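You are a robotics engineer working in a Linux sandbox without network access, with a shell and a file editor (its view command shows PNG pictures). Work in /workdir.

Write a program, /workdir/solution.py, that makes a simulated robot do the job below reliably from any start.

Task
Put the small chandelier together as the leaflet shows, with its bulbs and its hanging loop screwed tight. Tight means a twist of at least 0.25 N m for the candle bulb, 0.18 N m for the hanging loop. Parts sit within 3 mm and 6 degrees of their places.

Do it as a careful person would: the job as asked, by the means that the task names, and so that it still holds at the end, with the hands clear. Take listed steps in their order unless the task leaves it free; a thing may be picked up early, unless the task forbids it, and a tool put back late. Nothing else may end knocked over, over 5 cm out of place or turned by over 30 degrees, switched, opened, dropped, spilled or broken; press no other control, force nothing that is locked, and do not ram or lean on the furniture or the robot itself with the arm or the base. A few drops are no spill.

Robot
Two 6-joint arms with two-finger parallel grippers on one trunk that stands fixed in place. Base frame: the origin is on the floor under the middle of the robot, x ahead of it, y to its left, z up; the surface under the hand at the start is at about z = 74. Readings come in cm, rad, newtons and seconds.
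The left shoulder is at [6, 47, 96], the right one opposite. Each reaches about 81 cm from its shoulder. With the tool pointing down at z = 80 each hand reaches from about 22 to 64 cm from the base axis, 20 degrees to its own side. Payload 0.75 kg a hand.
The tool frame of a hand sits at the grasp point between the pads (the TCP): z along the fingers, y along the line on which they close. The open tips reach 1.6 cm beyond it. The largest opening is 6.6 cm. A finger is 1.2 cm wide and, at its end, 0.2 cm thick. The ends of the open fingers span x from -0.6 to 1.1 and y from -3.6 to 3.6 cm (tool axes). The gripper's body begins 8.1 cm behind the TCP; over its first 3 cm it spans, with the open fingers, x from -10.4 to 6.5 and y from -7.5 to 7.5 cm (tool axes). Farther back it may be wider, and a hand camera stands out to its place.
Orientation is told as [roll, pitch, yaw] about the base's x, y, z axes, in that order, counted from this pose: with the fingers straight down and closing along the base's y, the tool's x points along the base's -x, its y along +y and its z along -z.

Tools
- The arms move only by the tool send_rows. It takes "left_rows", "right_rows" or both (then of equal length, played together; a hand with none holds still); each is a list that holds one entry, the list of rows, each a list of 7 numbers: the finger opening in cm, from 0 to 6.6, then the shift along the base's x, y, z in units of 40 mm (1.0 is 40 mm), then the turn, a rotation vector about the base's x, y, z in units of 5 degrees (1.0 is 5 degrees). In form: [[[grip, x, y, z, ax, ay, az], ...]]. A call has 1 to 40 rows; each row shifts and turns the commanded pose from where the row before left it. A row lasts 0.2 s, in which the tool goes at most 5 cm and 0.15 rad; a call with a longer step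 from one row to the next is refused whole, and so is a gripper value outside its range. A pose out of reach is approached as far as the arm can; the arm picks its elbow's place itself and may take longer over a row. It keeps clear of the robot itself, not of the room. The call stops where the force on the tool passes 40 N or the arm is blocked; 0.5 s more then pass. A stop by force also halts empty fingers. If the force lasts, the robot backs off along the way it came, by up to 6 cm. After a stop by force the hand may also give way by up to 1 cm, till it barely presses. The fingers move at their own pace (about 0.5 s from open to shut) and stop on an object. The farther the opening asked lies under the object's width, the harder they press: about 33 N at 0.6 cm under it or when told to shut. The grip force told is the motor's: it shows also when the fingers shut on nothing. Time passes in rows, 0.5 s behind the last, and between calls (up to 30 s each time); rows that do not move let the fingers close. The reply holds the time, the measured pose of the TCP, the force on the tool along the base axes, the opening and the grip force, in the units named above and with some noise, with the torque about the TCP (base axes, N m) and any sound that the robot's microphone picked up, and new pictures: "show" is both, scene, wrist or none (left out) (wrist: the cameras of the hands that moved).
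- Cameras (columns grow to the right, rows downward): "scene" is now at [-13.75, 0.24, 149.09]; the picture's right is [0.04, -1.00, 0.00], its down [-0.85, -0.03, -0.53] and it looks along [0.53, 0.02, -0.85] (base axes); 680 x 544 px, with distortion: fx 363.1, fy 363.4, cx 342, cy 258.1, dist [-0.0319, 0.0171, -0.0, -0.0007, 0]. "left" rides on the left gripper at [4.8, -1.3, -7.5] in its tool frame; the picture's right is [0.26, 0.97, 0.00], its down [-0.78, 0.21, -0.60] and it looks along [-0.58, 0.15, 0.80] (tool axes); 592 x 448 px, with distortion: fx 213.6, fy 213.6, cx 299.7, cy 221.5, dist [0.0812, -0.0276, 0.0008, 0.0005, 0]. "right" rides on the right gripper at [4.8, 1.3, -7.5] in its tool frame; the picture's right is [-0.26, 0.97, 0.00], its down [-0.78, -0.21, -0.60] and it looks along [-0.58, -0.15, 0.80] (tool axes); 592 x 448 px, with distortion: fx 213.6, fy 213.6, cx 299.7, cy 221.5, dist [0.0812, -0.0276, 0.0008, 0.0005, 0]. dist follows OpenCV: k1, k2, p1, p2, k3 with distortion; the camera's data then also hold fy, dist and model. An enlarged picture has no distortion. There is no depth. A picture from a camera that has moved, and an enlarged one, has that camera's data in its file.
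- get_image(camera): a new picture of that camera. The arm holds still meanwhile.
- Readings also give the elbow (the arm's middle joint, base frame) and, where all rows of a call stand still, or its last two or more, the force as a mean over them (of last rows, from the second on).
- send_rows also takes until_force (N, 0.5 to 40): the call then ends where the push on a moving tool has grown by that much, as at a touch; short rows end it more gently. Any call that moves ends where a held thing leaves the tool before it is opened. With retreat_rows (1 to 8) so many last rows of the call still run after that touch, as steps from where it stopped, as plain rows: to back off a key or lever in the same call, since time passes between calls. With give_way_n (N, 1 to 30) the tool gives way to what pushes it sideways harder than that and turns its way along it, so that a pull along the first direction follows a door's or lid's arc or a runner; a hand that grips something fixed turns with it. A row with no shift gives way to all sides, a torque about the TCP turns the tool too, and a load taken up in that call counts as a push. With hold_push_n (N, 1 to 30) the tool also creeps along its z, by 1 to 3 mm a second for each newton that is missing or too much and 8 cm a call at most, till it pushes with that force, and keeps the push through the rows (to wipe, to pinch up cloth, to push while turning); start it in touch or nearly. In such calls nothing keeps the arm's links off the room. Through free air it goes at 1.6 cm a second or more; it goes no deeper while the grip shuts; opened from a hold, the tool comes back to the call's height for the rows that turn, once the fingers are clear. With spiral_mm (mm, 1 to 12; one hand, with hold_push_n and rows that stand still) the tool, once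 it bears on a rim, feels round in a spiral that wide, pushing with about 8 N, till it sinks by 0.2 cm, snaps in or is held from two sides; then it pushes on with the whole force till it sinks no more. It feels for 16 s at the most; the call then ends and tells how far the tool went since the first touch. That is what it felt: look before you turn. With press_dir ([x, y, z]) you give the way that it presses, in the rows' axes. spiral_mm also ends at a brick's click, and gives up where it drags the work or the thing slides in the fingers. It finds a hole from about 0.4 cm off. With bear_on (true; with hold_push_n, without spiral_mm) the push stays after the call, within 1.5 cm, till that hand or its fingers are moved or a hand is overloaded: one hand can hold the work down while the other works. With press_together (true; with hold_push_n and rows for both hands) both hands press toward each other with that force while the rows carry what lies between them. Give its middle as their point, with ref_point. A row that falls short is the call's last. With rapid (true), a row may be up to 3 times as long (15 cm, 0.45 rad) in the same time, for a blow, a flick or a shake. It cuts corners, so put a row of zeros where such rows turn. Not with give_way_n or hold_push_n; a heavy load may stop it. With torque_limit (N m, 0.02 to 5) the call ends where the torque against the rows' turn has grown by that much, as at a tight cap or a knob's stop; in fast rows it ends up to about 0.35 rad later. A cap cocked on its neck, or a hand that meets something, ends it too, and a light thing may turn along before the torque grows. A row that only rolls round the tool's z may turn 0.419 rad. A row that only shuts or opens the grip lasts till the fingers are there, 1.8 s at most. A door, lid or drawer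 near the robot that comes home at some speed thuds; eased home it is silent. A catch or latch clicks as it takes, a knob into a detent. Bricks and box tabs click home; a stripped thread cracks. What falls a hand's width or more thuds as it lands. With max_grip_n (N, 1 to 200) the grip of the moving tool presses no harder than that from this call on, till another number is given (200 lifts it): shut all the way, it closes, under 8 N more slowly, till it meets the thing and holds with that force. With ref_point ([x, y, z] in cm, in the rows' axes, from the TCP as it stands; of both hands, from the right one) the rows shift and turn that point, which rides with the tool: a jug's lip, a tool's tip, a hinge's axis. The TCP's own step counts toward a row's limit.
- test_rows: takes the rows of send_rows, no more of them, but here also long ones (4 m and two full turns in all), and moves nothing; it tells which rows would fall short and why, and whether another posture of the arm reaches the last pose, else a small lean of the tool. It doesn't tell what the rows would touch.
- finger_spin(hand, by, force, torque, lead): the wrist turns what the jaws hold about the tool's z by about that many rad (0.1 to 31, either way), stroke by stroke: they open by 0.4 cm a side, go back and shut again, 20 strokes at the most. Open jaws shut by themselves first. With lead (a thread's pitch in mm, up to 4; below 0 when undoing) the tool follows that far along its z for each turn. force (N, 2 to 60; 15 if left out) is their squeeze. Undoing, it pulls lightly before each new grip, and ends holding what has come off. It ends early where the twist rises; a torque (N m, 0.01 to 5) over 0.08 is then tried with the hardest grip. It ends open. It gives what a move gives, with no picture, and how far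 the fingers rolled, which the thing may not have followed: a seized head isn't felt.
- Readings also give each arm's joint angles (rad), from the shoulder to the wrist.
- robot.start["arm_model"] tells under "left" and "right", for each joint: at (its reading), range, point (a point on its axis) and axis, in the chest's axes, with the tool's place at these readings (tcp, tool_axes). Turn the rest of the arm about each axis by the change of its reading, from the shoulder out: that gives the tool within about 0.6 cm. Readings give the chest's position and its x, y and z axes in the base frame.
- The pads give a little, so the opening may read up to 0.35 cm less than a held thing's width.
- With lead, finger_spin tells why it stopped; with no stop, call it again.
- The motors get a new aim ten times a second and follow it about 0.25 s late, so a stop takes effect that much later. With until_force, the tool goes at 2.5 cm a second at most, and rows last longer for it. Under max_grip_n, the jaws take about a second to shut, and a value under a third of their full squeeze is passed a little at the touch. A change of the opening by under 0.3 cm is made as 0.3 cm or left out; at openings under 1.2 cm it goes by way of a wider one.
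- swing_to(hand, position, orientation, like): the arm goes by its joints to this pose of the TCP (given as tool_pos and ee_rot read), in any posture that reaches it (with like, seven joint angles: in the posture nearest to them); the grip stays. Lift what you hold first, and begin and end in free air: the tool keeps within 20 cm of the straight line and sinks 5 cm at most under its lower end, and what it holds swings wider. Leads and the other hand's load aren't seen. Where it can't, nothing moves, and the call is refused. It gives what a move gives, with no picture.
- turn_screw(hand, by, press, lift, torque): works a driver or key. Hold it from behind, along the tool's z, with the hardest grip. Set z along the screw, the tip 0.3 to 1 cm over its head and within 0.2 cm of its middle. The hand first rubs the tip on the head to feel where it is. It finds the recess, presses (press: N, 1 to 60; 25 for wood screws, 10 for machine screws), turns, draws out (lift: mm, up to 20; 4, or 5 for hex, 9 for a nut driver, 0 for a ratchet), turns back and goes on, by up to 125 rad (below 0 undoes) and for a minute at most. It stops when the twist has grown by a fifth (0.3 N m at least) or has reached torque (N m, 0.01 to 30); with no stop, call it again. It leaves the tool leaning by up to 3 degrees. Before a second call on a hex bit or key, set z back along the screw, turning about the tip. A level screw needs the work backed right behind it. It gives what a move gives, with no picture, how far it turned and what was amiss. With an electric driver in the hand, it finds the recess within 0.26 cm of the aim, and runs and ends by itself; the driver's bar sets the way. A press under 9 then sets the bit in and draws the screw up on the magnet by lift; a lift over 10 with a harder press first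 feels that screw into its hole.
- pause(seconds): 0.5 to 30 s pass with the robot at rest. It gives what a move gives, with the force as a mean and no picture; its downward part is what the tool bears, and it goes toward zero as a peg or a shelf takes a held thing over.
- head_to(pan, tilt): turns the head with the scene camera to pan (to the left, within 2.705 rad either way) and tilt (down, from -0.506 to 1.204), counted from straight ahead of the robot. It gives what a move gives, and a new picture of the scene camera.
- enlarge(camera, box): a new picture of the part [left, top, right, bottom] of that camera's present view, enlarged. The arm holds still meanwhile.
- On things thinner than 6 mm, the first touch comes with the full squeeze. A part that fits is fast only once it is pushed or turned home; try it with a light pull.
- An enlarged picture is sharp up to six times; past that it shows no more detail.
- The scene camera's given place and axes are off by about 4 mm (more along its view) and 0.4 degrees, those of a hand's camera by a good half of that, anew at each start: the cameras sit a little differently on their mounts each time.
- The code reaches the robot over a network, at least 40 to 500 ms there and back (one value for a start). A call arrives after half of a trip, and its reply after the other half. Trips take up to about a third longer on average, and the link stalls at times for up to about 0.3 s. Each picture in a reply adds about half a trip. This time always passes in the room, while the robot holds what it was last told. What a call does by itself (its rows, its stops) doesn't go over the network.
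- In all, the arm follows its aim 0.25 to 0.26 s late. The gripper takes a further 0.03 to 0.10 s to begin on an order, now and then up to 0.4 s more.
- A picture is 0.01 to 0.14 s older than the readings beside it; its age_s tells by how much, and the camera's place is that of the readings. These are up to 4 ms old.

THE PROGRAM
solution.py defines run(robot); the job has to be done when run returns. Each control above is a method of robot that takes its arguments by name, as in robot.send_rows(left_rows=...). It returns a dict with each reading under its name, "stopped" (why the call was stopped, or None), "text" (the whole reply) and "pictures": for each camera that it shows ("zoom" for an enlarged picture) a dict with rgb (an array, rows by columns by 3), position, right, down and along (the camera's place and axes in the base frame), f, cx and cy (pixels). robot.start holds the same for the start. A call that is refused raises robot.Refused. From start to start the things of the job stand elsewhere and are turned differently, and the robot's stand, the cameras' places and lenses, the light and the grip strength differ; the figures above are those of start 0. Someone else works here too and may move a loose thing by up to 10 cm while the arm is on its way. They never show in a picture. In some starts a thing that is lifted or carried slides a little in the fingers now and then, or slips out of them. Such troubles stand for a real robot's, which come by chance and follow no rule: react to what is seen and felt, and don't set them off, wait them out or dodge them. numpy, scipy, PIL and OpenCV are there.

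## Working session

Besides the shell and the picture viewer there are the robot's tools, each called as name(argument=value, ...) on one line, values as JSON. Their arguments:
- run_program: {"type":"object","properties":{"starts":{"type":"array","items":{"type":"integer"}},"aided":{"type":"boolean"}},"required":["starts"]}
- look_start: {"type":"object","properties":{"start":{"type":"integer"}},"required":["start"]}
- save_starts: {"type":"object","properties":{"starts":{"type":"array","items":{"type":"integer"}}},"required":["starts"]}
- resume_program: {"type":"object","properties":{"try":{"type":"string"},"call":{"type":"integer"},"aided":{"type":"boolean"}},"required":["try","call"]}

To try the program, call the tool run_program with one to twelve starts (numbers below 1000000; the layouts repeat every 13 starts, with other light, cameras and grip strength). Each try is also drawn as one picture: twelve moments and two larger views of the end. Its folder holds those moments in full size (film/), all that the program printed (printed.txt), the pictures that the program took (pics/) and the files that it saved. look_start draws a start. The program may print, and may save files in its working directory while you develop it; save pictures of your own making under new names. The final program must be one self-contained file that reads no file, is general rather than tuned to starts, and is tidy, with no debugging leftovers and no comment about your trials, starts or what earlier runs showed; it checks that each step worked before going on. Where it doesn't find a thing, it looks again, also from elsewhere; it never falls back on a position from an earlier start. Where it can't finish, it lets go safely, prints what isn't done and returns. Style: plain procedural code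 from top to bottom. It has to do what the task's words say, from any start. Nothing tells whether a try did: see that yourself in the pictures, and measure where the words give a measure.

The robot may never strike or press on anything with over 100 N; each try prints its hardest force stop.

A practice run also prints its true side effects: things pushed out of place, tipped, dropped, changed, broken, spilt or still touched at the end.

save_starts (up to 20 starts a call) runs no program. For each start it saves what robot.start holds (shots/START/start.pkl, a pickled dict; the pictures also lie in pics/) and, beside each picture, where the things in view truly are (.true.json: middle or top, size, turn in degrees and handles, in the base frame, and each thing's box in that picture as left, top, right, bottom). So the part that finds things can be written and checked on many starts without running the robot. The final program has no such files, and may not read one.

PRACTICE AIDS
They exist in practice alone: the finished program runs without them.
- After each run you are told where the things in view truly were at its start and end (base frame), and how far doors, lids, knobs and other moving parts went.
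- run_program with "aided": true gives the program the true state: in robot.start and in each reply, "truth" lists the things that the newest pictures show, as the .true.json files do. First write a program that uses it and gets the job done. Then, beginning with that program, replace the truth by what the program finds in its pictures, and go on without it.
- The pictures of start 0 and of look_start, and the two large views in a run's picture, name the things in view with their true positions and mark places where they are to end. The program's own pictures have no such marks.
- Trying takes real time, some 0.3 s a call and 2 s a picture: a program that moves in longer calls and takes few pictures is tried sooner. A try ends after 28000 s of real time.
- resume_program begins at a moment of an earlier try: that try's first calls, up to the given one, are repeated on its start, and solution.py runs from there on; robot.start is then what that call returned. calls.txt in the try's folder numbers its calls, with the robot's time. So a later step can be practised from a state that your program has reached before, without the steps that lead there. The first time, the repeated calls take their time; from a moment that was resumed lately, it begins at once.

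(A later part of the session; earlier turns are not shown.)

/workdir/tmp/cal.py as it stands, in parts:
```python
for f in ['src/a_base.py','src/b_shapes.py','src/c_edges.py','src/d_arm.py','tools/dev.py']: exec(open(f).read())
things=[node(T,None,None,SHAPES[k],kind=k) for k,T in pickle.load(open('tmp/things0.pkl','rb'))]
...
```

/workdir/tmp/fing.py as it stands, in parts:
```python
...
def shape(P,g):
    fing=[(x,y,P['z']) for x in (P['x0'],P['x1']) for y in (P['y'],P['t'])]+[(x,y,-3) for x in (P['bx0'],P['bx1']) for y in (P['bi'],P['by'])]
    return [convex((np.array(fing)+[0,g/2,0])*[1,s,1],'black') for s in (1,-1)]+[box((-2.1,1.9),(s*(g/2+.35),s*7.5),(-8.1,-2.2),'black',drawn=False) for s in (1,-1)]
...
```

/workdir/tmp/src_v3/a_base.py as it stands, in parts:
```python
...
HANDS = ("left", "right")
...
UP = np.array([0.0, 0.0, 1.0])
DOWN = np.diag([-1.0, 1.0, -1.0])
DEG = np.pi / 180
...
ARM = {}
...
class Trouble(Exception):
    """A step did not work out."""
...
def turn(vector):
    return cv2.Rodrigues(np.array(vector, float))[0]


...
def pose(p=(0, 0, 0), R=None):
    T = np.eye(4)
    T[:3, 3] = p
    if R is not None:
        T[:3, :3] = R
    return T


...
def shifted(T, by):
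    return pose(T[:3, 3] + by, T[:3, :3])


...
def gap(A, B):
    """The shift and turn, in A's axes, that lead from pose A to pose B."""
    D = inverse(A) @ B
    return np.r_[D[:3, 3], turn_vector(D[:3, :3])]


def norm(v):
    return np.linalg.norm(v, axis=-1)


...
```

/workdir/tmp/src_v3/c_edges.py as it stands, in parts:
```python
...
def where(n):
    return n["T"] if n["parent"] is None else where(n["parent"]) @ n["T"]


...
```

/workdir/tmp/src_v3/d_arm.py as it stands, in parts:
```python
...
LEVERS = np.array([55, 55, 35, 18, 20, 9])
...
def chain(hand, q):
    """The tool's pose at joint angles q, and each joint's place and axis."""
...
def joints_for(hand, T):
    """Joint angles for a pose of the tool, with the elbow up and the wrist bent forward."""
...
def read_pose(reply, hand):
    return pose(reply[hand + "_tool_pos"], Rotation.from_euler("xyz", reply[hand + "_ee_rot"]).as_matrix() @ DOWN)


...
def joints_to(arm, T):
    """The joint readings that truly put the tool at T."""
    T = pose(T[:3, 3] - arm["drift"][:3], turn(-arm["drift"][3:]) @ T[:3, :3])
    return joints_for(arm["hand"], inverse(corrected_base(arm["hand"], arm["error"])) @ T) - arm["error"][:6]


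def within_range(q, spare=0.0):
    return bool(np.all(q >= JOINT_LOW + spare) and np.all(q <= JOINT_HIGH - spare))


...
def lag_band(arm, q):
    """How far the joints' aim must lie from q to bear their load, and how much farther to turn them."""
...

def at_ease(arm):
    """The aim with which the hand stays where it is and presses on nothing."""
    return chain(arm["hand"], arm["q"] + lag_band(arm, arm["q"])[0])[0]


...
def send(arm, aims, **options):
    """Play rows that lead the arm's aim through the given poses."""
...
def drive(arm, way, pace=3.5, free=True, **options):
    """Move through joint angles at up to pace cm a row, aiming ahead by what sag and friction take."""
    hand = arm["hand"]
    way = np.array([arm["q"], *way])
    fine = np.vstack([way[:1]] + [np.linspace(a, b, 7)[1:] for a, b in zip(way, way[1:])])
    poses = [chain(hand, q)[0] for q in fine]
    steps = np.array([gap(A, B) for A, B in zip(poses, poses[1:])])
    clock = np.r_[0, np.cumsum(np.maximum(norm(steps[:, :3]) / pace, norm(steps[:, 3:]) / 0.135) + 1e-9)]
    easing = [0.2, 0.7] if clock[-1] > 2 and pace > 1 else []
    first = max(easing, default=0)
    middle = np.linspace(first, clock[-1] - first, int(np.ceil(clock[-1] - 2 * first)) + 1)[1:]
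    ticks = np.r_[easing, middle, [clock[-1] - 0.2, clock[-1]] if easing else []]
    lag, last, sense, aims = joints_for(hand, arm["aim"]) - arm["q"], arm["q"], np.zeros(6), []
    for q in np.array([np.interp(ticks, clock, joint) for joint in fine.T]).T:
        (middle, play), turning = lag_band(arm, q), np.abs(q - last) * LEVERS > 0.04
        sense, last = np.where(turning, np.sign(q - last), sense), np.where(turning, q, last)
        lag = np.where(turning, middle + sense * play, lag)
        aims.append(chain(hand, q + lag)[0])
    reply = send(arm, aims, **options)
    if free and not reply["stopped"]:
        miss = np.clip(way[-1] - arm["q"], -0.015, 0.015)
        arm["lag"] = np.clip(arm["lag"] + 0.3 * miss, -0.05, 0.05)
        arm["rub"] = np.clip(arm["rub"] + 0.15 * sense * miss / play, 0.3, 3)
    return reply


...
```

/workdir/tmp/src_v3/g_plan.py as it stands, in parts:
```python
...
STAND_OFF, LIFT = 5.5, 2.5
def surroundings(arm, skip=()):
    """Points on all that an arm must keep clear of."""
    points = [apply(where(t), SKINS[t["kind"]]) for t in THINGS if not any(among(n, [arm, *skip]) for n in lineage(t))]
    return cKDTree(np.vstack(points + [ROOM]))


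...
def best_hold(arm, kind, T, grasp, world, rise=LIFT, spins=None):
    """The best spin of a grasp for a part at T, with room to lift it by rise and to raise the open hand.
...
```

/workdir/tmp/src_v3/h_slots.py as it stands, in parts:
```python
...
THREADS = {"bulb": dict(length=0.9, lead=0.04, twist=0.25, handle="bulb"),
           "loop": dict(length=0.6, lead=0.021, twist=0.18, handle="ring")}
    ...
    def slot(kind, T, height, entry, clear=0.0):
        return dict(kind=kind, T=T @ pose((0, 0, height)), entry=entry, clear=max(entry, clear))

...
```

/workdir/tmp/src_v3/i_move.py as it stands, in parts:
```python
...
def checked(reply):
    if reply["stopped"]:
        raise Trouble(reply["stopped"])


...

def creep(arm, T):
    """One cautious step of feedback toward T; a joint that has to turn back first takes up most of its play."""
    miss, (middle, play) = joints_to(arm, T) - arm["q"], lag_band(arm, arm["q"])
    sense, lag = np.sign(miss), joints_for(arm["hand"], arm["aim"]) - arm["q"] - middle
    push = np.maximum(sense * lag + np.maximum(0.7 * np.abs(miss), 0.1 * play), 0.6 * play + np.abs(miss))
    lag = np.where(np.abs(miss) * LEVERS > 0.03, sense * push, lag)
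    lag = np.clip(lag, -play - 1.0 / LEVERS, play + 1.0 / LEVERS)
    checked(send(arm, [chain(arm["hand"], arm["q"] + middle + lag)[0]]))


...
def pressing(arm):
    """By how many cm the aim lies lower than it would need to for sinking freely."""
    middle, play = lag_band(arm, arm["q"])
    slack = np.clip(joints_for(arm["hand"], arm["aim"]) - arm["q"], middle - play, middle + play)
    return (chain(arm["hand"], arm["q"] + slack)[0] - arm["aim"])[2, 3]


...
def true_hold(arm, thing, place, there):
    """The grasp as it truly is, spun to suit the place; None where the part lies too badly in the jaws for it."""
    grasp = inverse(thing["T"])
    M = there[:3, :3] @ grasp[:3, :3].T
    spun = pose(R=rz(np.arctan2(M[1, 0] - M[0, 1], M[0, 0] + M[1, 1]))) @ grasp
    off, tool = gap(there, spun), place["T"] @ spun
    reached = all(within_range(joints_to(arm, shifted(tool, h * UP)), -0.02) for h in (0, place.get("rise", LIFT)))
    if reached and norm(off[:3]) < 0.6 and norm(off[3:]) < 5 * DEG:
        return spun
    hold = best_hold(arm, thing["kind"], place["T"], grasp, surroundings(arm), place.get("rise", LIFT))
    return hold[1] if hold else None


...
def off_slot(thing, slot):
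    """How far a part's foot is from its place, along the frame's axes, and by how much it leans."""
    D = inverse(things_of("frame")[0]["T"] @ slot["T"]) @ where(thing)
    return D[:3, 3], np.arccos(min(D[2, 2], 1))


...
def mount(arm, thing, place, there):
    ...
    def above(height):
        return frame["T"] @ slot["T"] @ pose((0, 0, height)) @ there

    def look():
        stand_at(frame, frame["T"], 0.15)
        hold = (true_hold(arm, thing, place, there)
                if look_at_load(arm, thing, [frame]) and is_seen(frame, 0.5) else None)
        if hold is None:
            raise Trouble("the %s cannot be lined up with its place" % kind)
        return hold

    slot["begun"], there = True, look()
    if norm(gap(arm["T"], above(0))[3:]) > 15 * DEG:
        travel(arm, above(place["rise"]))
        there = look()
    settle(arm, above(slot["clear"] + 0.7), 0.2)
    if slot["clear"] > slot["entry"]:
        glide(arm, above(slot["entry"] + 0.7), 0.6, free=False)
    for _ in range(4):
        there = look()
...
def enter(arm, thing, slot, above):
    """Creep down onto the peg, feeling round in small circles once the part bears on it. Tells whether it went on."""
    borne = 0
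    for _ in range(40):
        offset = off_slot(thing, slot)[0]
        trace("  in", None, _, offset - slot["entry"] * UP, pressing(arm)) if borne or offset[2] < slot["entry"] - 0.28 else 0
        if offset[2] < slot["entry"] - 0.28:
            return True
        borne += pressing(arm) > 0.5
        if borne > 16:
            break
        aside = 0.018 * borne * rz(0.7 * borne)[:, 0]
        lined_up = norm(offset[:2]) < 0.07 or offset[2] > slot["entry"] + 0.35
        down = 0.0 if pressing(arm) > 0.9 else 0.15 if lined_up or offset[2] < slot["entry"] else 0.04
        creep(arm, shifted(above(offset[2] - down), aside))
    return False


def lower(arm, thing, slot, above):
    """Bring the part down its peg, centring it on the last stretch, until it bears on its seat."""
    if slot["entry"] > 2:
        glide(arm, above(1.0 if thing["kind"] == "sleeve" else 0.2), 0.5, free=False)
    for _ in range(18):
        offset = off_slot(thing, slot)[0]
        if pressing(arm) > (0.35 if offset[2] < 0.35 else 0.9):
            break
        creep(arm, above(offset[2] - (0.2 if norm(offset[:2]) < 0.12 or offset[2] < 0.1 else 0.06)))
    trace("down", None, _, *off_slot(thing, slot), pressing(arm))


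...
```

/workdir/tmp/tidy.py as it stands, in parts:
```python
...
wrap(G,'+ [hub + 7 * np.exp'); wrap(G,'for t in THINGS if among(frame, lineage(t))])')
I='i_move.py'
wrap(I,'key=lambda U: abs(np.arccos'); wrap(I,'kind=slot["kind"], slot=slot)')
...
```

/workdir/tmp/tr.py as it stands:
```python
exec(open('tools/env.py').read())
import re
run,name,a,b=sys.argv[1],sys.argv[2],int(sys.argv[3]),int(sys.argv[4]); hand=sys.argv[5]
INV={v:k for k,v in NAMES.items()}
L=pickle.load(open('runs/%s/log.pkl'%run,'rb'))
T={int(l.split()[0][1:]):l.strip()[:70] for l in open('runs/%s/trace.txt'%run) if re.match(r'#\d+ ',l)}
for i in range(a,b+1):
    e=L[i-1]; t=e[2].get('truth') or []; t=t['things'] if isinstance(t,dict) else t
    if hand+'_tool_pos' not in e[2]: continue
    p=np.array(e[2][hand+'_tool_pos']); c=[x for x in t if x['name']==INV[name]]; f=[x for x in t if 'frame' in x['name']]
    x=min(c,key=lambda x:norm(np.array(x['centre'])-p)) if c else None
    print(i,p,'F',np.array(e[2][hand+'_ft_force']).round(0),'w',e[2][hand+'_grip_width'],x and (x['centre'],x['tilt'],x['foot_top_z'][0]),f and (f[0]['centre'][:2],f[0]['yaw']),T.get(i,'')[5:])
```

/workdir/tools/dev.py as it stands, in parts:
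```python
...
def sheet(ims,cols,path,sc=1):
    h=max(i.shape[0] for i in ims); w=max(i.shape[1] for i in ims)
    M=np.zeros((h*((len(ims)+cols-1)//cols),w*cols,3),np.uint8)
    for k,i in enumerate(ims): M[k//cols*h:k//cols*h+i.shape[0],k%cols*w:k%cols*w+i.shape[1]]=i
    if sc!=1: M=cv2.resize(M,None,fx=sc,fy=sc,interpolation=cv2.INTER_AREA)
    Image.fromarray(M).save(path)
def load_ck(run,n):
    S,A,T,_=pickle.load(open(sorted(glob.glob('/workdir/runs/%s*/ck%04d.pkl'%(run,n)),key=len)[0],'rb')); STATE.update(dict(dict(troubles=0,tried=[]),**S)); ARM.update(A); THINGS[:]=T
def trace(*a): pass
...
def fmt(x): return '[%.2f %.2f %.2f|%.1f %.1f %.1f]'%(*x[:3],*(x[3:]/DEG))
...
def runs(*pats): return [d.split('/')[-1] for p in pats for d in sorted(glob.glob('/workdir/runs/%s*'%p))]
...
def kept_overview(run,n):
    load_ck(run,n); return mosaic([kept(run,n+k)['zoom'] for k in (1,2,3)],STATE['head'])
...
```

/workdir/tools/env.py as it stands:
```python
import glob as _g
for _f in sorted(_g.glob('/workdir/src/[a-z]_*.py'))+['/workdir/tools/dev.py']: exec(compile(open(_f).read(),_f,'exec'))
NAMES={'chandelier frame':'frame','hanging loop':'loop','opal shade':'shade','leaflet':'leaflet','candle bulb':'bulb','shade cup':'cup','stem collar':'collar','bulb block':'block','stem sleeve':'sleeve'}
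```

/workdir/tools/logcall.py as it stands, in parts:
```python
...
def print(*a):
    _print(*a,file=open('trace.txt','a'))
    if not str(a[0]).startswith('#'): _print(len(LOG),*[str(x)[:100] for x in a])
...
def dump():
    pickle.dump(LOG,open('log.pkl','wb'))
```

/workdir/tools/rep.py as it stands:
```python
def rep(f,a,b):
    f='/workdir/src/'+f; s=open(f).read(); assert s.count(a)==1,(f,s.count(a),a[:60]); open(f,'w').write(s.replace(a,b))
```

```bash
cd /workdir && python tmp/tr.py 034_start113 bulb 668 693 left; python - <<'E'
exec(open('/workdir/tools/env.py').read())
for n in sorted(int(f[-8:-4]) for f in glob.glob('/workdir/runs/034_start108/ck*')):
    load_ck('034_start108',n); a=ARM['right']; print(n,(a['lag']*1000).round(0),a['rub'].round(1))
E
```

```text
668 [ 32.67 -16.74  76.17] F [-4. 15.  5.] w 4.6 ([32.2, -17.9, 75.6], 74, 72.7) ([36.1, 5.1], -25.0) 
669 [ 32.65 -16.8   76.08] F [-4. 16.  4.] w 4.6 ([32.2, -17.9, 75.6], 74, 72.7) ([36.1, 5.1], -25.0) 
670 [ 32.63 -16.94  76.12] F [-5. 16.  4.] w 3.15 ([32.2, -17.9, 75.6], 74, 72.7) ([36.1, 5.1], -25.0) 
671 [ 32.66 -17.07  78.91] F [  4. -15.  -8.] w 3.15 ([32.3, -18.1, 78.4], 74, 75.5) ([36.1, 5.1], -25.0) 
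672 [40.01 14.05 88.51] F [ 0. -2.  3.] w 3.15 ([39.8, 13.2, 87.9], 0, 83.9) ([36.1, 5.1], -25.0) 
675 [40.08 13.97 87.36] F [ 1. -2.  3.] w 3.15 ([39.8, 13.2, 86.7], 1, 82.7) ([36.1, 5.1], -25.0) 
678 [40.41 14.77 86.86] F [-4.  7.  0.] w 3.15 ([40.1, 14.0, 86.2], 3, 82.1) ([36.1, 5.1], -25.0) 
679 [40.53 15.33 86.64] F [-5.  7.  1.] w 3.15 ([40.3, 14.6, 86.0], 7, 81.7) ([36.1, 5.1], -25.0) 
680 [40.56 15.63 86.59] F [-7.  7.  4.] w 3.15 ([40.4, 14.9, 85.9], 11, 81.6) ([36.1, 5.1], -25.0) 
681 [40.28 16.46 85.97] F [-1. -1.  1.] w 3.15 ([40.1, 15.7, 85.3], 14, 80.8) ([36.1, 5.1], -25.0) 
682 [39.42 17.95 84.6 ] F [ 2. -2.  5.] w 3.15 ([39.3, 17.3, 83.9], 16, 79.4) ([36.1, 5.1], -25.0)   in 5 [ 1.58  2.09 -1.6 ] 0.04
683 [38.54 19.01 83.37] F [ 1. -1.  3.] w 3.15 ([38.4, 18.4, 82.6], 18, 78.1) ([36.1, 5.1], -25.0) 
684 [37.92 19.35 82.12] F [1. 0. 4.] w 3.15 ([37.8, 18.8, 81.3], 21, 76.8) ([36.1, 5.1], -25.0) 
685 [37.61 19.27 81.25] F [ 1. -1.  4.] w 3.15 ([37.5, 18.7, 80.4], 24, 75.9) ([36.1, 5.1], -25.0) 
686 [37.19 19.36 80.28] F [ 1. -2.  3.] w 3.15 ([37.1, 18.8, 79.5], 26, 74.9) ([36.1, 5.1], -25.0) 
687 [36.91 19.49 79.26] F [-5.  6.  2.] w 3.15 ([36.8, 18.9, 78.4], 28, 73.9) ([36.1, 5.1], -25.0) 
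688 [36.68 19.54 78.5 ] F [-5.  4.  7.] w 3.15 ([36.6, 19.0, 77.7], 30, 73.2) ([36.1, 5.1], -25.0) 
689 [36.61 19.44 78.44] F [-10.  10.  18.] w 3.15 ([36.5, 18.9, 77.6], 31, 73.2) ([36.1, 5.1], -25.0) down 7 [ 2.3   3.07 -6.78] 0.74 0.68
690 [36.62 19.44 78.43] F [-0.  0.  3.] w 3.15 ([36.5, 18.9, 77.6], 32, 73.2) ([36.1, 5.1], -25.0) 
691 [36.62 19.44 78.43] F [ 0. -0.  0.] w 4.95 ([35.7, 20.5, 75.7], 93, 73.4) ([36.1, 5.1], -25.0) 
692 [36.63 19.4  79.42] F [ 0.  1. -5.] w 4.95 ([35.7, 20.5, 75.7], 91, 73.4) ([36.1, 5.1], -25.0) 
693 [36.45 19.27 84.23] F [ 1. -2. -6.] w 4.95 ([35.7, 20.5, 75.7], 91, 73.4) ([36.1, 5.1], -25.0) 
26 [-0. -1.  6.  1. -1. -1.] [0.8 1.2 0.9 1.2 0.3 1.1]
43 [-0. -1.  6.  1. -1. -1.] [0.8 1.2 0.9 1.2 0.3 1.1]
63 [-0. -1.  6.  1. -1. -1.] [0.8 1.2 0.9 1.2 0.3 1.1]
80 [-0. -1.  6.  1. -1. -1.] [0.8 1.2 0.9 1.2 0.3 1.1]
116 [-0. -1.  6.  1. -1. -1.] [0.8 1.2 0.9 1.2 0.3 1.1]
142 [ 0.  2.  1.  1. -1. -1.] [0.7 1.1 0.9 1.1 1.7 1.1]
178 [ 0. -0.  2.  1. -2.  0.] [0.7 1.4 1.  1.1 1.6 1.2]
189 [ 1. -1.  3. -8. -0.  8.] [0.8 1.2 0.7 2.3 1.5 2. ]
195 [-2. -2.  3. -7.  0.  4.] [1.5 1.3 0.7 2.4 1.5 2.3]
198 [-2. -2.  3. -7.  0.  4.] [1.5 1.3 0.7 2.4 1.5 2.3]
222 [-0.  1. -2.  3.  1. -2.] [1.3 1.  1.1 1.4 1.5 0.5]
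348 [-1. -0. -1.  2.  1. -3.] [1.3 1.2 1.2 1.6 1.4 0.8]
359 [-1. -0. -1.  2.  1. -3.] [1.3 1.2 1.2 1.6 1.4 0.8]
365 [-1. -0. -1.  2.  1. -3.] [1.3 1.2 1.2 1.6 1.4 0.8]
368 [-1. -0. -1.  2.  1. -3.] [1.3 1.2 1.2 1.6 1.4 0.8]
420 [-1. -0. -1.  2.  1. -3.] [1.3 1.2 1.2 1.6 1.4 0.8]
450 [-1. -0. -1.  2.  1. -3.] [1.3 1.2 1.2 1.6 1.4 0.8]
458 [-1. -0. -1.  2.  1. -3.] [1.3 1.2 1.2 1.6 1.4 0.8]
464 [-1. -0. -1.  2.  1. -3.] [1.3 1.2 1.2 1.6 1.4 0.8]
467 [-1. -0. -1.  2.  1. -3.] [1.3 1.2 1.2 1.6 1.4 0.8]
476 [-1. -0. -1.  2.  1. -3.] [1.3 1.2 1.2 1.6 1.4 0.8]
478 [-1. -0. -1.  2.  1. -3.] [1.3 1.2 1.2 1.6 1.4 0.8]
491 [-1. -0. -1.  2.  1. -3.] [1.3 1.2 1.2 1.6 1.4 0.8]
497 [-1. -0. -1.  2.  1. -3.] [1.3 1.2 1.2 1.6 1.4 0.8]
500 [-1. -0. -1.  2.  1. -3.] [1.3 1.2 1.2 1.6 1.4 0.8]
543 [-1. -0. -1.  2.  1. -3.] [1.3 1.2 1.2 1.6 1.4 0.8]
603 [  1. -10.  19.   7. -15. -11.] [1.6 1.  0.9 1.5 1.4 0.8]
605 [  0. -11.  18.   4. -11.  -9.] [1.7 1.2 0.8 1.8 1.8 1.2]
612 [  0. -11.  18.   4. -11.  -9.] [1.7 1.2 0.8 1.8 1.8 1.2]
615 [  0. -11.  18.   4. -11.  -9.] [1.7 1.2 0.8 1.8 1.8 1.2]
618 [  0. -11.  18.   4. -11.  -9.] [1.7 1.2 0.8 1.8 1.8 1.2]
652 [-1.  2.  6. -2.  0. -0.] [1.4 1.2 1.1 1.  0.4 0.8]
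714 [-1. -0.  6. -0. -1. -1.] [1.5 1.4 1.1 1.2 0.3 0.6]
748 [-1. -0.  6. -0. -1. -1.] [1.5 1.4 1.1 1.2 0.3 0.6]
804 [-1. -0.  6. -0. -1. -1.] [1.5 1.4 1.1 1.2 0.3 0.6]
814 [-1. -0.  6. -0. -1. -1.] [1.5 1.4 1.1 1.2 0.3 0.6]
820 [-1. -0.  6. -0. -1. -1.] [1.5 1.4 1.1 1.2 0.3 0.6]
823 [-1. -0.  6. -0. -1. -1.] [1.5 1.4 1.1 1.2 0.3 0.6]
850 [-1. -0.  6. -0. -1. -1.] [1.5 1.4 1.1 1.2 0.3 0.6]
889 [-1. -0.  6. -0. -1. -1.] [1.5 1.4 1.1 1.2 0.3 0.6]
946 [-1. -0.  6. -0. -1. -1.] [1.5 1.4 1.1 1.2 0.3 0.6]
987 [-1. -0.  6. -0. -1. -1.] [1.5 1.4 1.1 1.2 0.3 0.6]
1023 [-1. -0.  6. -0. -1. -1.] [1.5 1.4 1.1 1.2 0.3 0.6]
1062 [-1. -0.  6. -0. -1. -1.] [1.5 1.4 1.1 1.2 0.3 0.6]
1064 [-1. -0.  6. -0. -1. -1.] [1.5 1.4 1.1 1.2 0.3 0.6]
1067 [-1. -0.  6. -0. -1. -1.] [1.5 1.4 1.1 1.2 0.3 0.6]
```

```bash
cd /workdir && cat > tmp/relaxstat.py <<'E'
exec(open('tools/env.py').read())
out=[]
for r in runs(*sys.argv[1:]):
    try: L=pickle.load(open('runs/%s/log.pkl'%r,'rb'))
    except Exception: continue
    prev={}
    for i,e in enumerate(L):
        if not e or e[0]!='send_rows': continue
        h='left' if 'left_rows' in e[1] else 'right'; rows=e[1][h+'_rows'][0]
        if 'max_grip_n' in e[1] and rows[0][0]>0 and i>2 and L[i-1][0]=='send_rows' and h+'_rows' in L[i-1][1] and L[i-1][1][h+'_rows'][0][0][0]==0 and h+'_tool_pos' in L[i-2][2] and 'max_grip_n' not in L[i-1][1]:
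            d=np.array(L[i-1][2][h+'_tool_pos'])-L[i-2][2][h+'_tool_pos']
            out.append((norm(d),r,i,h,d.round(2),rows[0][0],L[i-1][2][h+'_tool_pos'][2]))
out.sort(key=lambda x:-x[0]); a=np.array([o[0] for o in out if o[5]!=4.8]); print(len(a),np.percentile(a,[50,75,90,95,99]))
for o in [o for o in out if o[5]!=4.8][:15]: print(o[1:])
a=np.array([o[0] for o in out if o[5]==4.8]); print('screw',len(a),np.percentile(a,[50,75,90,95,99]))
for o in [o for o in out if o[5]==4.8][:5]: print(o[1:])
E
python tmp/relaxstat.py 030 034; for r in 030 034; do grep -h -B1 " down " runs/${r}_start*/trace.txt | grep " in " | awk '{print $3}' | sort -n | uniq -c | awk '{printf "%s:%s ",$2,$1}'; echo; grep -h " down " runs/${r}_start*/trace.txt | awk '{print $3}' | sort -n | uniq -c | awk '{printf "%s:%s ",$2,$1}'; echo; done
```

```text
381 [0.02 0.04 0.08 0.11 0.22]
('034_start108', 598, 'right', array([0.19, 0.16, 0.69]), 4.600941748808764, 87.76)
('030_start151', 732, 'left', array([ 0.1 , -0.13,  0.48]), 6.6, 87.99)
('034_start114', 587, 'left', array([-0.02, -0.04,  0.4 ]), 6.6, 80.75)
('034_start110', 74, 'left', array([-0.3, -0.1,  0. ]), 3.215025072194025, 79.96)
('030_start147', 344, 'left', array([ 0.03, -0.04,  0.19]), 6.6, 80.69)
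('030_start148', 499, 'right', array([-0.06, -0.03, -0.18]), 4.594168303092803, 85.32)
('034_start113', 475, 'left', array([ 0.04, -0.05,  0.18]), 6.6, 80.63)
('034_start1', 999, 'left', array([ 0.  , -0.05,  0.18]), 6.6, 87.74)
('030_start151', 155, 'right', array([-0.04, -0.15,  0.07]), 3.67, 76.79)
('030_start148', 589, 'right', array([0.08, 0.07, 0.11]), 4.59, 76.41)
('034_start108', 1018, 'left', array([-0.01,  0.02,  0.14]), 6.6, 87.76)
('030_start146', 951, 'right', array([-0.07,  0.02,  0.12]), 6.6, 87.39)
('030_start143', 429, 'left', array([-0.06,  0.04,  0.12]), 6.6, 80.65)
('034_start111', 59, 'left', array([ 0.11, -0.06,  0.06]), 4.59, 76.55)
('030_start143', 828, 'left', array([-0.01,  0.09,  0.1 ]), 6.6, 87.82)
screw 451 [0.01 0.02 0.03 0.03 0.04]
('034_start110', 240, 'left', array([ 0.01, -0.01, -0.13]), 4.8, 90.89)
('030_start152', 723, 'right', array([-0.04, -0.06,  0.01]), 4.8, 85.93)
('030_start146', 570, 'right', array([-0.03,  0.04, -0.02]), 4.8, 85.36)
('034_start0', 298, 'left', array([-0.03,  0.03,  0.01]), 4.8, 92.97)
('030_start164', 263, 'left', array([-0.03,  0.03, -0.01]), 4.8, 93.2)
3:5 4:1 5:6 6:11 7:9 8:21 9:21 10:19 11:16 12:6 13:5 14:9 15:3 16:2 17:2 18:1 19:2 21:2 26:1 28:1 30:1 
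0:1 2:7 3:12 4:25 5:17 6:19 7:7 8:9 9:13 10:9 11:10 12:5 13:1 14:3 15:1 17:6 
2:2 3:4 4:1 5:6 6:5 7:12 8:12 9:15 10:13 11:10 12:13 13:10 14:5 15:3 16:4 17:4 19:3 21:1 22:1 23:1 26:1 37:1 39:1 
0:4 1:1 2:4 3:10 4:20 5:23 6:14 7:10 8:6 9:4 10:10 11:4 12:5 13:4 14:3 15:1 16:1 17:4 
```

```bash
cd /workdir && cat > tmp/aimres.py <<'E'
exec(open('tools/env.py').read())
def seq(run):
    L=pickle.load(open('runs/%s/log.pkl'%run,'rb')); aim={}; q={}; out=[]
    for i,e in enumerate(L):
        if e[0]=='swing_to':
            h=e[1]['hand']; aim[h]=pose(e[1]['position'],Rotation.from_euler('xyz',e[1]['orientation']).as_matrix()@DOWN); q[h]=joints_for(h,read_pose(e[2],h))
            out.append((i+1,h,'swing',None,None,None,None))
        if e[0]=='send_rows':
            h='left' if 'left_rows' in e[1] else 'right'; rows=np.array(e[1][h+'_rows'][0])
            for r in rows: aim[h]=pose(aim[h][:3,3]+4*r[1:4],turn(5*DEG*r[4:])@aim[h][:3,:3])
            q1=joints_for(h,read_pose(e[2],h)); a=dict(hand=h,lag=np.zeros(6),rub=np.ones(6))
            if e[2]['stopped']: aim[h]=chain(h,q1+lag_band(a,q1)[0])[0]
            out.append((i+1,h,'stop' if e[2]['stopped'] else rows,q[h],q1,joints_for(h,aim[h]),e[1])); q[h]=q1
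    return out
if __name__=='__main__':
  for n,h,rows,q0,q1,aq,k in seq(sys.argv[1]):
    if int(sys.argv[2])<=n<=int(sys.argv[3]) and q0 is not None:
        m,p=lag_band(dict(hand=h,lag=np.zeros(6),rub=np.ones(6)),q1); mv=np.abs(q1-q0)*LEVERS>.05
        res=np.where(mv,aq-q1-m-np.sign(q1-q0)*p,np.nan)
        print(n,h,len(rows),(res*1000).round(0),q1, fmt(gap(chain(h,q1)[0],chain(h,q1+np.nan_to_num(res))[0])))
E
python tmp/aimres.py 034_start108 536 566; python tmp/aimres.py 030_start151 700 720; python - <<'E'
import pickle,numpy as np
L=pickle.load(open('/workdir/runs/034_start108/log.pkl','rb'))
print(np.array(L[551][1]['right_rows'][0])); print(L[551][2]['text'][:200])
E
```

```text
536 left 1 [nan  9. nan 12. nan nan] [-0.31  0.4   2.11 -0.78  0.92 -0.83] [-0.30 0.27 0.26|-0.8 -0.3 0.1]
537 left 1 [-8. nan nan nan nan nan] [-0.31  0.4   2.11 -0.78  0.92 -0.83] [0.23 0.04 0.16|-0.3 -0.0 0.4]
538 left 1 [nan nan nan nan nan nan] [-0.31  0.4   2.11 -0.78  0.92 -0.83] [0.00 0.00 0.00|0.0 0.0 0.0]
539 left 1 [nan nan nan nan nan nan] [-0.31  0.4   2.11 -0.78  0.92 -0.83] [0.00 0.00 0.00|0.0 0.0 0.0]
540 left 3 [nan  1. nan -1.  2.  3.] [-0.31  0.37  2.11 -0.76  0.94 -0.85] [0.02 0.05 0.04|-0.1 0.1 0.1]
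541 left 7 [nan -3.  6. -4. -4.  4.] [-0.31  0.25  2.08 -0.69  1.06 -0.96] [0.02 0.09 0.05|0.1 0.1 0.0]
544 left 13 [ 4. -4.  3. -1.  1.  8.] [ 0.1  -0.52  2.13 -0.    1.54  0.1 ] [0.11 0.04 0.01|0.1 -0.0 0.2]
546 right 15 [ 1. -5. 16. -1. -8. -6.] [0.32 0.9  1.08 0.29 1.66 0.47] [0.12 -0.11 0.24|0.1 0.1 -0.2]
548 right 4 [ 0. -4. 11. nan -5. -4.] [0.32 0.95 1.09 0.29 1.59 0.46] [0.10 -0.08 0.11|0.0 0.1 -0.2]
549 right 5 [nan -5. nan nan -6. -4.] [0.32 0.99 1.09 0.29 1.55 0.45] [-0.06 0.10 -0.23|-0.3 -0.5 -0.3]
550 right 1 [nan -6. nan  2. -3. nan] [0.32 0.99 1.09 0.28 1.55 0.44] [0.02 0.12 -0.30|-0.3 -0.4 -0.1]
551 right 4 [nan -2.  7. nan -5. -2.] [0.32 0.94 1.1  0.28 1.59 0.45] [0.02 -0.05 0.13|0.0 0.0 -0.0]
552 right 19 [  4.  26.  30.   3. -15.  -7.] [ 0.83  0.86  0.96  0.69  0.9  -1.1 ] [2.14 0.50 1.78|-1.1 1.8 1.2]
555 right 3 [ nan -10.  nan   9. -17. -13.] [ 0.83  0.88  0.96  0.71  0.88 -1.13] [-0.74 -0.27 -0.43|1.0 -1.2 -0.7]
558 right 1 [  4. -11.  18.   9. -14.  -8.] [ 0.83  0.88  0.96  0.72  0.86 -1.14] [-0.21 0.25 -0.05|0.2 -0.4 -0.1]
559 right 1 [  3.  nan  20.   9. -12.  nan] [ 0.83  0.88  0.97  0.72  0.86 -1.14] [0.46 0.30 0.41|-0.2 0.2 0.8]
560 right 1 [ nan  nan  15.   5. -12.  nan] [ 0.83  0.88  0.97  0.73  0.86 -1.14] [0.39 0.03 0.25|0.1 0.1 0.6]
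561 right 1 [ nan  nan  26.  nan -14.  nan] [ 0.83  0.88  0.96  0.72  0.86 -1.14] [0.88 0.14 0.43|-0.0 0.7 0.7]
562 right 1 [  5. -42.  41.   2. -15.  -5.] [ 0.83  0.88  0.95  0.72  0.87 -1.15] [-0.78 0.45 -1.01|0.6 -0.5 -0.4]
563 right 1 [nan nan 24. -2. nan -5.] [ 0.83  0.88  0.96  0.73  0.87 -1.14] [0.94 0.34 0.40|-0.6 1.0 0.3]
564 right 1 [  5.  nan  24.  nan -14. -12.] [ 0.83  0.88  0.97  0.73  0.86 -1.13] [0.71 0.36 0.54|-0.2 0.7 -0.2]
565 right 1 [  3.  -9.  21.  nan -12.  nan] [ 0.83  0.88  0.97  0.73  0.86 -1.14] [0.16 0.24 0.04|0.2 0.2 0.2]
566 right 1 [ 3. nan 20. nan nan -6.] [ 0.83  0.88  0.96  0.73  0.86 -1.15] [0.69 0.50 0.43|-0.7 0.8 0.1]
700 left 20 [ 1. 11. 18. -2. -6. -1.] [-1.05  0.77  0.69  0.24  1.19 -0.39] [0.82 0.04 1.14|-0.3 1.3 0.2]
703 left 5 [-2. -8.  7. -2. -3. -3.] [-1.04  0.78  0.74  0.24  1.14 -0.4 ] [-0.03 -0.13 -0.28|0.2 -0.2 -0.1]
704 left 1 [  4.  nan -16. -11.   9.   7.] [-1.05  0.78  0.75  0.25  1.12 -0.42] [-0.36 0.08 -0.38|0.5 -0.2 -0.3]
705 left 1 [nan nan -4. -6. nan nan] [-1.05  0.78  0.75  0.25  1.13 -0.41] [-0.08 -0.11 -0.10|0.3 -0.1 -0.2]
706 left 1 [ 1. nan  4. nan  3.  2.] [-1.04  0.78  0.74  0.24  1.14 -0.41] [0.16 0.09 0.11|-0.2 0.4 0.1]
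707 left 15 [-2. -4.  4. -5.  1.  3.] [-1.04  0.81  0.96  0.29  0.89 -0.49] [0.08 -0.13 -0.13|0.2 0.1 0.1]
710 left 1 [ nan -33.  11.  nan  -3.  nan] [-1.04  0.81  0.97  0.29  0.88 -0.48] [-0.89 0.06 -1.47|0.4 -1.3 -0.3]
711 left 1 [nan nan 14. nan nan nan] [-1.04  0.81  0.97  0.29  0.88 -0.48] [0.55 0.09 0.31|-0.2 0.7 0.2]
712 left 1 [-1. nan  6. -7.  1.  1.] [-1.04  0.81  0.99  0.3   0.86 -0.5 ] [0.33 -0.10 0.13|0.2 0.5 -0.1]
713 left 1 [ 0. 27. -8. nan  3. nan] [-1.04  0.81  0.99  0.3   0.86 -0.5 ] [0.81 -0.02 1.19|-0.4 1.1 0.2]
714 left 1 [ nan -10.  16.  nan  -5.  -2.] [-1.04  0.81  0.98  0.29  0.86 -0.49] [0.16 0.06 -0.15|0.0 0.1 -0.1]
715 left 1 [ -0.  nan  nan  nan -11.  nan] [-1.04  0.81  0.98  0.29  0.87 -0.49] [-0.19 -0.13 -0.01|0.3 -0.6 0.0]
716 left 1 [-1. nan nan nan  0.  3.] [-1.04  0.81  0.98  0.29  0.86 -0.49] [0.02 -0.09 -0.02|0.0 0.0 0.2]
717 left 1 [nan nan  7. -8. nan nan] [-1.04  0.81  0.99  0.3   0.86 -0.5 ] [0.32 -0.06 0.14|0.2 0.5 -0.2]
718 left 1 [nan nan nan -2. -9. -7.] [-1.04  0.81  0.99  0.29  0.87 -0.49] [-0.15 -0.10 -0.00|0.3 -0.4 -0.5]
719 left 1 [-0. nan nan nan -1.  2.] [-1.04  0.81  0.99  0.29  0.86 -0.5 ] [-0.02 -0.02 -0.00|0.0 -0.1 0.1]
720 left 1 [nan 26.  5. nan -9. nan] [-1.04  0.81  0.99  0.29  0.87 -0.49] [1.08 -0.04 1.45|-0.3 1.2 0.4]
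[[ 0.    0.17  0.18  0.14  0.34 -0.41  0.25]
 [ 0.    0.05  0.28  0.13  0.45 -0.37  0.53]
 [ 0.    0.08  0.53  0.27  0.83 -0.7   1.02]
 [ 0.    0.05  0.53  0.29  0.81 -0.7   1.03]
 [ 0.    0.02  0.54  0.31  0.79 -0.72  1.03]
 [ 0.   -0.    0.53  0.33  0.77 -0.73  1.04]
 [ 0.   -0.03  0.54  0.35  0.76 -0.74  1.04]
 [ 0.   -0.07  0.53  0.36  0.74 -0.76  1.04]
 [ 0.   -0.09  0.52  0.38  0.73 -0.77  1.04]
 [ 0.   -0.12  0.53  0.31  0.72 -0.78  1.02]
 [ 0.   -0.14  0.53 -0.51  0.5  -0.48  1.  ]
 [ 0.   -0.12  0.55  0.01  0.71 -0.84  0.98]
 [ 0.   -0.15  0.54  0.02  0.69 -0.88  0.96]
 [ 0.   -0.24  0.47 -0.13  0.55 -0.75  0.93]
 [ 0.   -0.17  0.54  0.04  0.66 -0.95  0.9 ]
 [ 0.   -0.2   0.52  0.04  0.65 -1.    0.87]
 [ 0.   -0.22  0.52  0.06  0.62 -1.05  0.83]
 [ 0.   -0.11  0.27  0.04  0.31 -0.56  0.42]
 [ 0.   -0.05  0.1   0.01  0.12 -0.23  0.17]]
time_s: 800.2
left_tool_pos: [26.08, 48.94, 104.02]
left_ee_rot: [0.002, -0.002, 0.0]
left_ft_force: [6.4, -0.7, 2.7]
left_wrist_torque: [-0.05, -0.26, -0.01]
left_grip_width: 6.6
left_grip_force: 0.1
```

```bash
cd /workdir && cat > tmp/laglearn.py <<'E'
__name__='x'
exec(open('tmp/aimres.py').read())
import os
if os.path.exists('tmp/seqs.pkl'): S=pickle.load(open('tmp/seqs.pkl','rb'))
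else:
    S=[]
    for r in runs('030','034'):
        s=[]
        for n,h,rows,q0,q1,aq,k in seq(r):
            if isinstance(rows,str): s.append((n,h,rows)); continue
            m,p=lag_band(dict(hand=h,lag=np.zeros(6),rub=np.ones(6)),q1); T,pl,ax=chain(h,q1)
            J=np.cross(ax,T[:3,3]-pl).T
            s.append((n,h,len(rows),rows[0][0],q0,q1,aq,m,p,J,len(k)>1))
        S.append(s)
    pickle.dump(S,open('tmp/seqs.pkl','wb'))
def ev(g,gd=.3,thr=.08,clip=.015,gr=0):
    errs=[]
    for s in S:
        lag={h:np.zeros(6) for h in HANDS}; rub={h:np.ones(6) for h in HANDS}; since=9; lastn=0; bad={h:False for h in HANDS}
        for e in s:
            if len(e)==3: bad[e[1]]=e[2]=='stop'; continue
            n,h,cnt,grip,q0,q1,aq,m,p,J,opt=e
            since=0 if n-lastn>1 else since+1; lastn=n
            if opt or bad[h] or np.abs(aq-q1).max()>.12: continue
            mid,play=m+lag[h],p*rub[h]; pred=np.clip(q0,aq-mid-play,aq-mid+play)
            mv=np.abs(q1-q0)*LEVERS>thr; sense=np.sign(q1-q0); L=aq-q1-mid
            res=np.clip(L-np.where(mv,sense*play,np.clip(L,-play,play)),-clip,clip)
            if cnt==1 and (grip>0 or since<2):
                errs.append(norm(J@(pred-q1))); lag[h]=lag[h]+g*res; rub[h]=np.clip(rub[h]+gr*sense*mv*res/play,.3,3)
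            elif cnt>1:
                if cnt>10: res=np.where(np.abs(L-sense*play)<np.abs(L+sense*play),res,np.clip(L+sense*play,-clip,clip))
                lag[h]=lag[h]+gd*res; rub[h]=np.clip(rub[h]+.15*np.sign(L)*res/play,.3,3)
    errs=np.array(errs); print(g,gd,thr,clip,gr,len(errs),'mean %.3f'%errs.mean(),np.percentile(errs,[50,90,99]).round(3))
for g in (0,.15,.3,.5,.7): ev(g)
ev(.3,.5); ev(.5,.5); ev(.3,.3,.15); ev(.3,.3,.04); ev(.3,.3,gr=.1)
E
OMP_NUM_THREADS=1 python tmp/laglearn.py
```

```text
0 0.3 0.08 0.015 0 2113 mean 0.208 [0.17 0.39 0.74]
0.15 0.3 0.08 0.015 0 2113 mean 0.191 [0.16 0.35 0.65]
0.3 0.3 0.08 0.015 0 2113 mean 0.187 [0.15 0.34 0.65]
0.5 0.3 0.08 0.015 0 2113 mean 0.186 [0.15 0.35 0.65]
0.7 0.3 0.08 0.015 0 2113 mean 0.188 [0.15 0.35 0.67]
0.3 0.5 0.08 0.015 0 2113 mean 0.197 [0.16 0.36 0.68]
0.5 0.5 0.08 0.015 0 2113 mean 0.195 [0.16 0.36 0.68]
0.3 0.3 0.15 0.015 0 2113 mean 0.183 [0.15 0.34 0.62]
0.3 0.3 0.04 0.015 0 2113 mean 0.195 [0.16 0.36 0.68]
0.3 0.3 0.08 0.015 0.1 2113 mean 0.179 [0.15 0.33 0.61]
```

```bash
cd /workdir && cp -r src tmp/src_v4 && python - <<'E'
exec(open('tools/rep.py').read())
rep('i_move.py','''def creep(arm, T):
    """One cautious step of feedback toward T; a joint that has to turn back first takes up most of its play."""
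    miss, (middle, play) = joints_to(arm, T) - arm["q"], lag_band(arm, arm["q"])
    sense, lag = np.sign(miss), joints_for(arm["hand"], arm["aim"]) - arm["q"] - middle
''','''def creep(arm, T, free=True):
    """One cautious step of feedback toward T; a joint that has to turn back first takes up most of its play."""
    q = arm["q"]
    miss, (middle, play) = joints_to(arm, T) - q, lag_band(arm, q)
    sense, lag = np.sign(miss), joints_for(arm["hand"], arm["aim"]) - q - middle
''')
rep('i_move.py','''    checked(send(arm, [chain(arm["hand"], arm["q"] + middle + lag)[0]]))
''','''    checked(send(arm, [chain(arm["hand"], q + middle + lag)[0]]))
    if free:
        moved = arm["q"] - q
        learn_lag(arm, (lag - moved - np.sign(moved) * play) * (np.abs(moved) * LEVERS > 0.12), np.sign(moved) / play)
''')
rep('d_arm.py','''    if free and not reply["stopped"]:
        miss = np.clip(way[-1] - arm["q"], -0.015, 0.015)
        arm["lag"] = np.clip(arm["lag"] + 0.3 * miss, -0.05, 0.05)
        arm["rub"] = np.clip(arm["rub"] + 0.15 * sense * miss / play, 0.3, 3)
''','''    if free and not reply["stopped"]:
        learn_lag(arm, way[-1] - arm["q"], sense / play)
''')
rep('d_arm.py','''def at_ease(arm):''','''def learn_lag(arm, miss, sense):
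    """Adapt sag and friction to how far the joints fell short in free air; sense is their way over their play."""
    miss = np.clip(miss, -0.015, 0.015)
    arm["lag"] = np.clip(arm["lag"] + 0.3 * miss, -0.05, 0.05)
    arm["rub"] = np.clip(arm["rub"] + 0.15 * sense * miss, 0.3, 3)


def at_ease(arm):''')
rep('i_move.py','''    borne = 0
    for _ in range(40):''','''    borne, home = 0, slot["entry"] - (0.28 if thing["kind"] in THREADS else 0.55)
    for _ in range(45):''')
rep('i_move.py','''if borne or offset[2] < slot["entry"] - 0.28 else 0
        if offset[2] < slot["entry"] - 0.28:''','''if borne or offset[2] < home else 0
        if offset[2] < home:''')
rep('i_move.py','''        creep(arm, shifted(above(offset[2] - down), aside))''','''        creep(arm, shifted(above(offset[2] - down), aside), free=not borne and offset[2] > slot["entry"] + 0.15)''')
rep('i_move.py','''    for _ in range(18):
        offset = off_slot(thing, slot)[0]''','''    for _ in range(30):
        offset = off_slot(thing, slot)[0]''')
rep('i_move.py','''offset[2] < 0.1 else 0.06)))''','''offset[2] < 0.1 else 0.06)), free=False)''')
rep('i_move.py','''    def look():
''','''    def look(leeway=7):
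''')
rep('i_move.py','''        if hold is None:
            raise Trouble("the %s cannot be lined''','''        if hold is None or norm(gap(there, hold)[3:]) > leeway * DEG:
            raise Trouble("the %s cannot be lined''')
rep('i_move.py','''True, look()''','''True, look(leeway=180)''')
E
grep -h " down 17" runs/03[04]_start*/trace.txt -A2 | grep -v obs | cut -c1-100 | paste - - - ; python - <<'E'
import re,glob,numpy as np
out=[]
for f in glob.glob('/workdir/runs/03[04]_*/trace.txt'):
    k=0
    for l in open(f):
        if 'CARRY' in l: k=0; first=None
        if ' down ' in l: k=-99
        m=re.match(r'#(\d+) obs  \[.*?\] (\w\w) \[(.*?)\|(.*?)\] fr ',l)
        if m and k>=0:
            if first is None: first=m[1]
            if m[1]!=first:
                a=np.array(m[4].split(),float); out.append((np.hypot(*a[:2]).round(1),np.linalg.norm(np.array(m[3].split(),float)).round(2),f.split('/')[-2],m[1],m[2],l.split("] [")[-1].strip()))
out.sort(reverse=True); print(len(out)); [print(o) for o in out[:8]]
out.sort(key=lambda o:-o[1]); [print(o) for o in out[:8]]
E
```

```text
#161 down 17 [ 0.01 -0.09  0.27] 0.00 0.13	#167 RESULT sleeve [0.01 0.03 0.04] 0.15	--
#895 down 17 [0.12 0.21 0.02] 0.01 0.43	#901 RESULT shade [ 0.16  0.2  -0.04] 0.22	--
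#490 down 17 [-0.07  0.14 -0.05] 0.01 0.07	#496 RESULT bulb [ 0.04 -0.02 -0.18] 1.49	--
#776 down 17 [-0.03  0.1  -0.05] 0.00 0.23	#782 RESULT shade [ 0.07  0.12 -0.09] 0.22	--
#209 down 17 [0.07 0.07 0.12] 0.00 0.43	#215 RESULT sleeve [ 0.04 -0.03  0.04] 0.16	--
#902 down 17 [ 0.01 -0.05  0.03] 0.00 0.00	#908 RESULT shade [-0.02  0.07  0.  ] 0.17	--
#161 down 17 [ 0.15 -0.1   0.05] 0.01 0.38	#167 RESULT sleeve [ 0.06 -0.05  0.06] 0.06	--
#478 down 17 [-0.01  0.13 -1.33] 0.00 0.08	#484 RESULT cup [-0.01  0.09  0.11] 0.10	--
#1075 down 17 [-0.01 -0.    0.92] 0.01 0.21	#1081 RESULT shade [-0.    0.38  0.67] 13.12	--
#987 down 17 [-0.08 -0.18  0.05] 0.00 0.47	#993 RESULT shade [-0.06 -0.11 -0.  ] 0.19	
278
(np.float64(11.8), np.float64(0.97), '034_start113', '677', 'bu', "'80/86', '239/250']")
(np.float64(4.8), np.float64(0.08), '030_start148', '314', 'cu', "'78/78', '122/137']")
(np.float64(4.6), np.float64(0.18), '030_start147', '214', 'lo', "'51/59', '356/397']")
(np.float64(4.1), np.float64(0.34), '034_start1', '272', 'co', "'73/76', '458/494']")
(np.float64(4.1), np.float64(0.17), '034_start1', '344', 'lo', "'68/74', '354/389']")
(np.float64(3.7), np.float64(0.11), '034_start108', '242', 'lo', "'67/72', '369/400']")
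(np.float64(3.4), np.float64(0.34), '030_start152', '303', 'lo', "'48/53', '543/568']")
(np.float64(2.4), np.float64(0.21), '034_start111', '195', 'lo', "'47/51', '215/238']")
(np.float64(11.8), np.float64(0.97), '034_start113', '677', 'bu', "'80/86', '239/250']")
(np.float64(0.7), np.float64(0.35), '030_start144', '422', 'cu', "'141/158', '290/306']")
(np.float64(0.5), np.float64(0.35), '030_start164', '325', 'cu', "'165/175', '249/258']")
(np.float64(4.1), np.float64(0.34), '034_start1', '272', 'co', "'73/76', '458/494']")
(np.float64(3.4), np.float64(0.34), '030_start152', '303', 'lo', "'48/53', '543/568']")
(np.float64(1.1), np.float64(0.32), '034_start0', '364', 'cu', "'138/160', '284/301']")
(np.float64(0.2), np.float64(0.32), '034_start1', '982', 'sh', "'353/378', '57/57']")
(np.float64(0.5), np.float64(0.3), '034_start108', '518', 'cu', "'171/175', '325/333']")
```

```bash
cd /workdir && python - <<'E'
exec(open('tools/rep.py').read())
rep('i_move.py','''    def look(leeway=7):''','''    def look(leeway=9):''')
rep('i_move.py','''        if pressing(arm) > (0.35 if offset[2] < 0.35 else 0.9):''','''        if pressing(arm) > (0.35 if offset[2] < 0.35 else 0.9) or offset[2] < -0.6:''')
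rep('i_move.py','''    off, tool = gap(there, spun), place["T"] @ spun
    reached = all(within_range(joints_to(arm, shifted(tool, h * UP)), -0.02) for h in (0, place.get("rise", LIFT)))
''','''    off, tool, rise = gap(there, spun), place["T"] @ spun, place.get("rise", LIFT)
    reached = all(within_range(joints_to(arm, shifted(tool, height * UP)), -0.02) for height in (0, rise))
''')
rep('i_move.py','''    hold = best_hold(arm, thing["kind"], place["T"], grasp, surroundings(arm), place.get("rise", LIFT))
    return hold[1] if hold else None
''','''    holds = (best_hold(arm, thing["kind"], place["T"], spun, surroundings(arm), rise, spins) for spins in ([0], None))
    return next((hold[1] for hold in holds if hold), None)
''')
E
python - <<'E'
exec(open('/workdir/tools/env.py').read())
ims=[]
for r in runs('034'):
    n=int([l for l in open('runs/%s/trace.txt'%r) if 'REFRESH' in l][0].split()[0][1:])
    v=kept_overview(r,n); g=v['rgb'].astype(float).mean(2); e=where(v['eye'])
    res=[]
    for c in (300,600,1300,1600):
        if c>=g.shape[1]: continue
        col=g[:,c]; k=len(col)-1
        while col[k]<130 and k>0: k-=1
        d=e[:3,:3]@np.r_[(np.array([c,k+.5])-v['c'])/v['f'],1]; res.append((e[:3,3]+d*(83-e[2,3])/d[2])[:2].round(1))
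    print(r,v['size'],e[:3,3].round(1),res)
sheet([v['rgb']],1,'tmp/m.png',.7)
E
```

```text
034_start0 [1622  536] [-13.1  -0.  150.4] [array([18.6, 39.3]), array([18.5, 16. ]), array([ 18.3, -38.6]), array([ 24.5, -65.3])]
034_start1 [1621  537] [-13.1   0.  151. ] [array([18.1, 39.6]), array([18. , 16.2]), array([ 17.6, -38.3]), array([ 45. , -76.1])]
034_start107 [1622  536] [-13.1   0.  150.1] [array([18.3, 39.6]), array([18.3, 16.3]), array([ 18.5, -37.9]), array([ 34.3, -69.4])]
034_start108 [1621  536] [-13.1  -0.  150.5] [array([18. , 39.5]), array([18.1, 16.3]), array([ 18.3, -38.1]), array([ 18.1, -61.3])]
034_start109 [1622  536] [-13.1  -0.  150.9] [array([18.3, 39.5]), array([18.3, 16.2]), array([ 18.5, -38.6]), array([ 23.8, -64.9])]
034_start110 [1622  536] [-13.1  -0.  150.9] [array([17.8, 39.7]), array([18. , 16.4]), array([ 18.4, -38.2]), array([ 56.6, -81.8])]
034_start111 [1621  536] [-13.1   0.  150.1] [array([17.1, 38.9]), array([17.2, 15.9]), array([ 17.5, -37.8]), array([ 17.6, -60.9])]
034_start112 [1622  536] [-13.1  -0.  149.7] [array([17.6, 38.6]), array([17.6, 15.7]), array([ 17.6, -37.9]), array([ 17.7, -61. ])]
034_start113 [1621  536] [-13.1   0.  150.8] [array([18.1, 39.4]), array([17.9, 16. ]), array([ 17.6, -38.4]), array([ 28.7, -67.6])]
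034_start114 [1622  536] [-13.1  -0.  151. ] [array([18.3, 39.9]), array([18.2, 16.5]), array([ 18.1, -38.1]), array([ 18.1, -61.5])]
034_start115 [1622  536] [-13.1   0.  150.3] [array([18.1, 39.4]), array([18.1, 16.2]), array([ 18., -38.]), array([ 18. , -61.2])]
034_start2 [1622  536] [-13.1   0.  149.7] [array([17.8, 39. ]), array([17.8, 16. ]), array([ 17.7, -37.8]), array([ 25.9, -65.2])]
```

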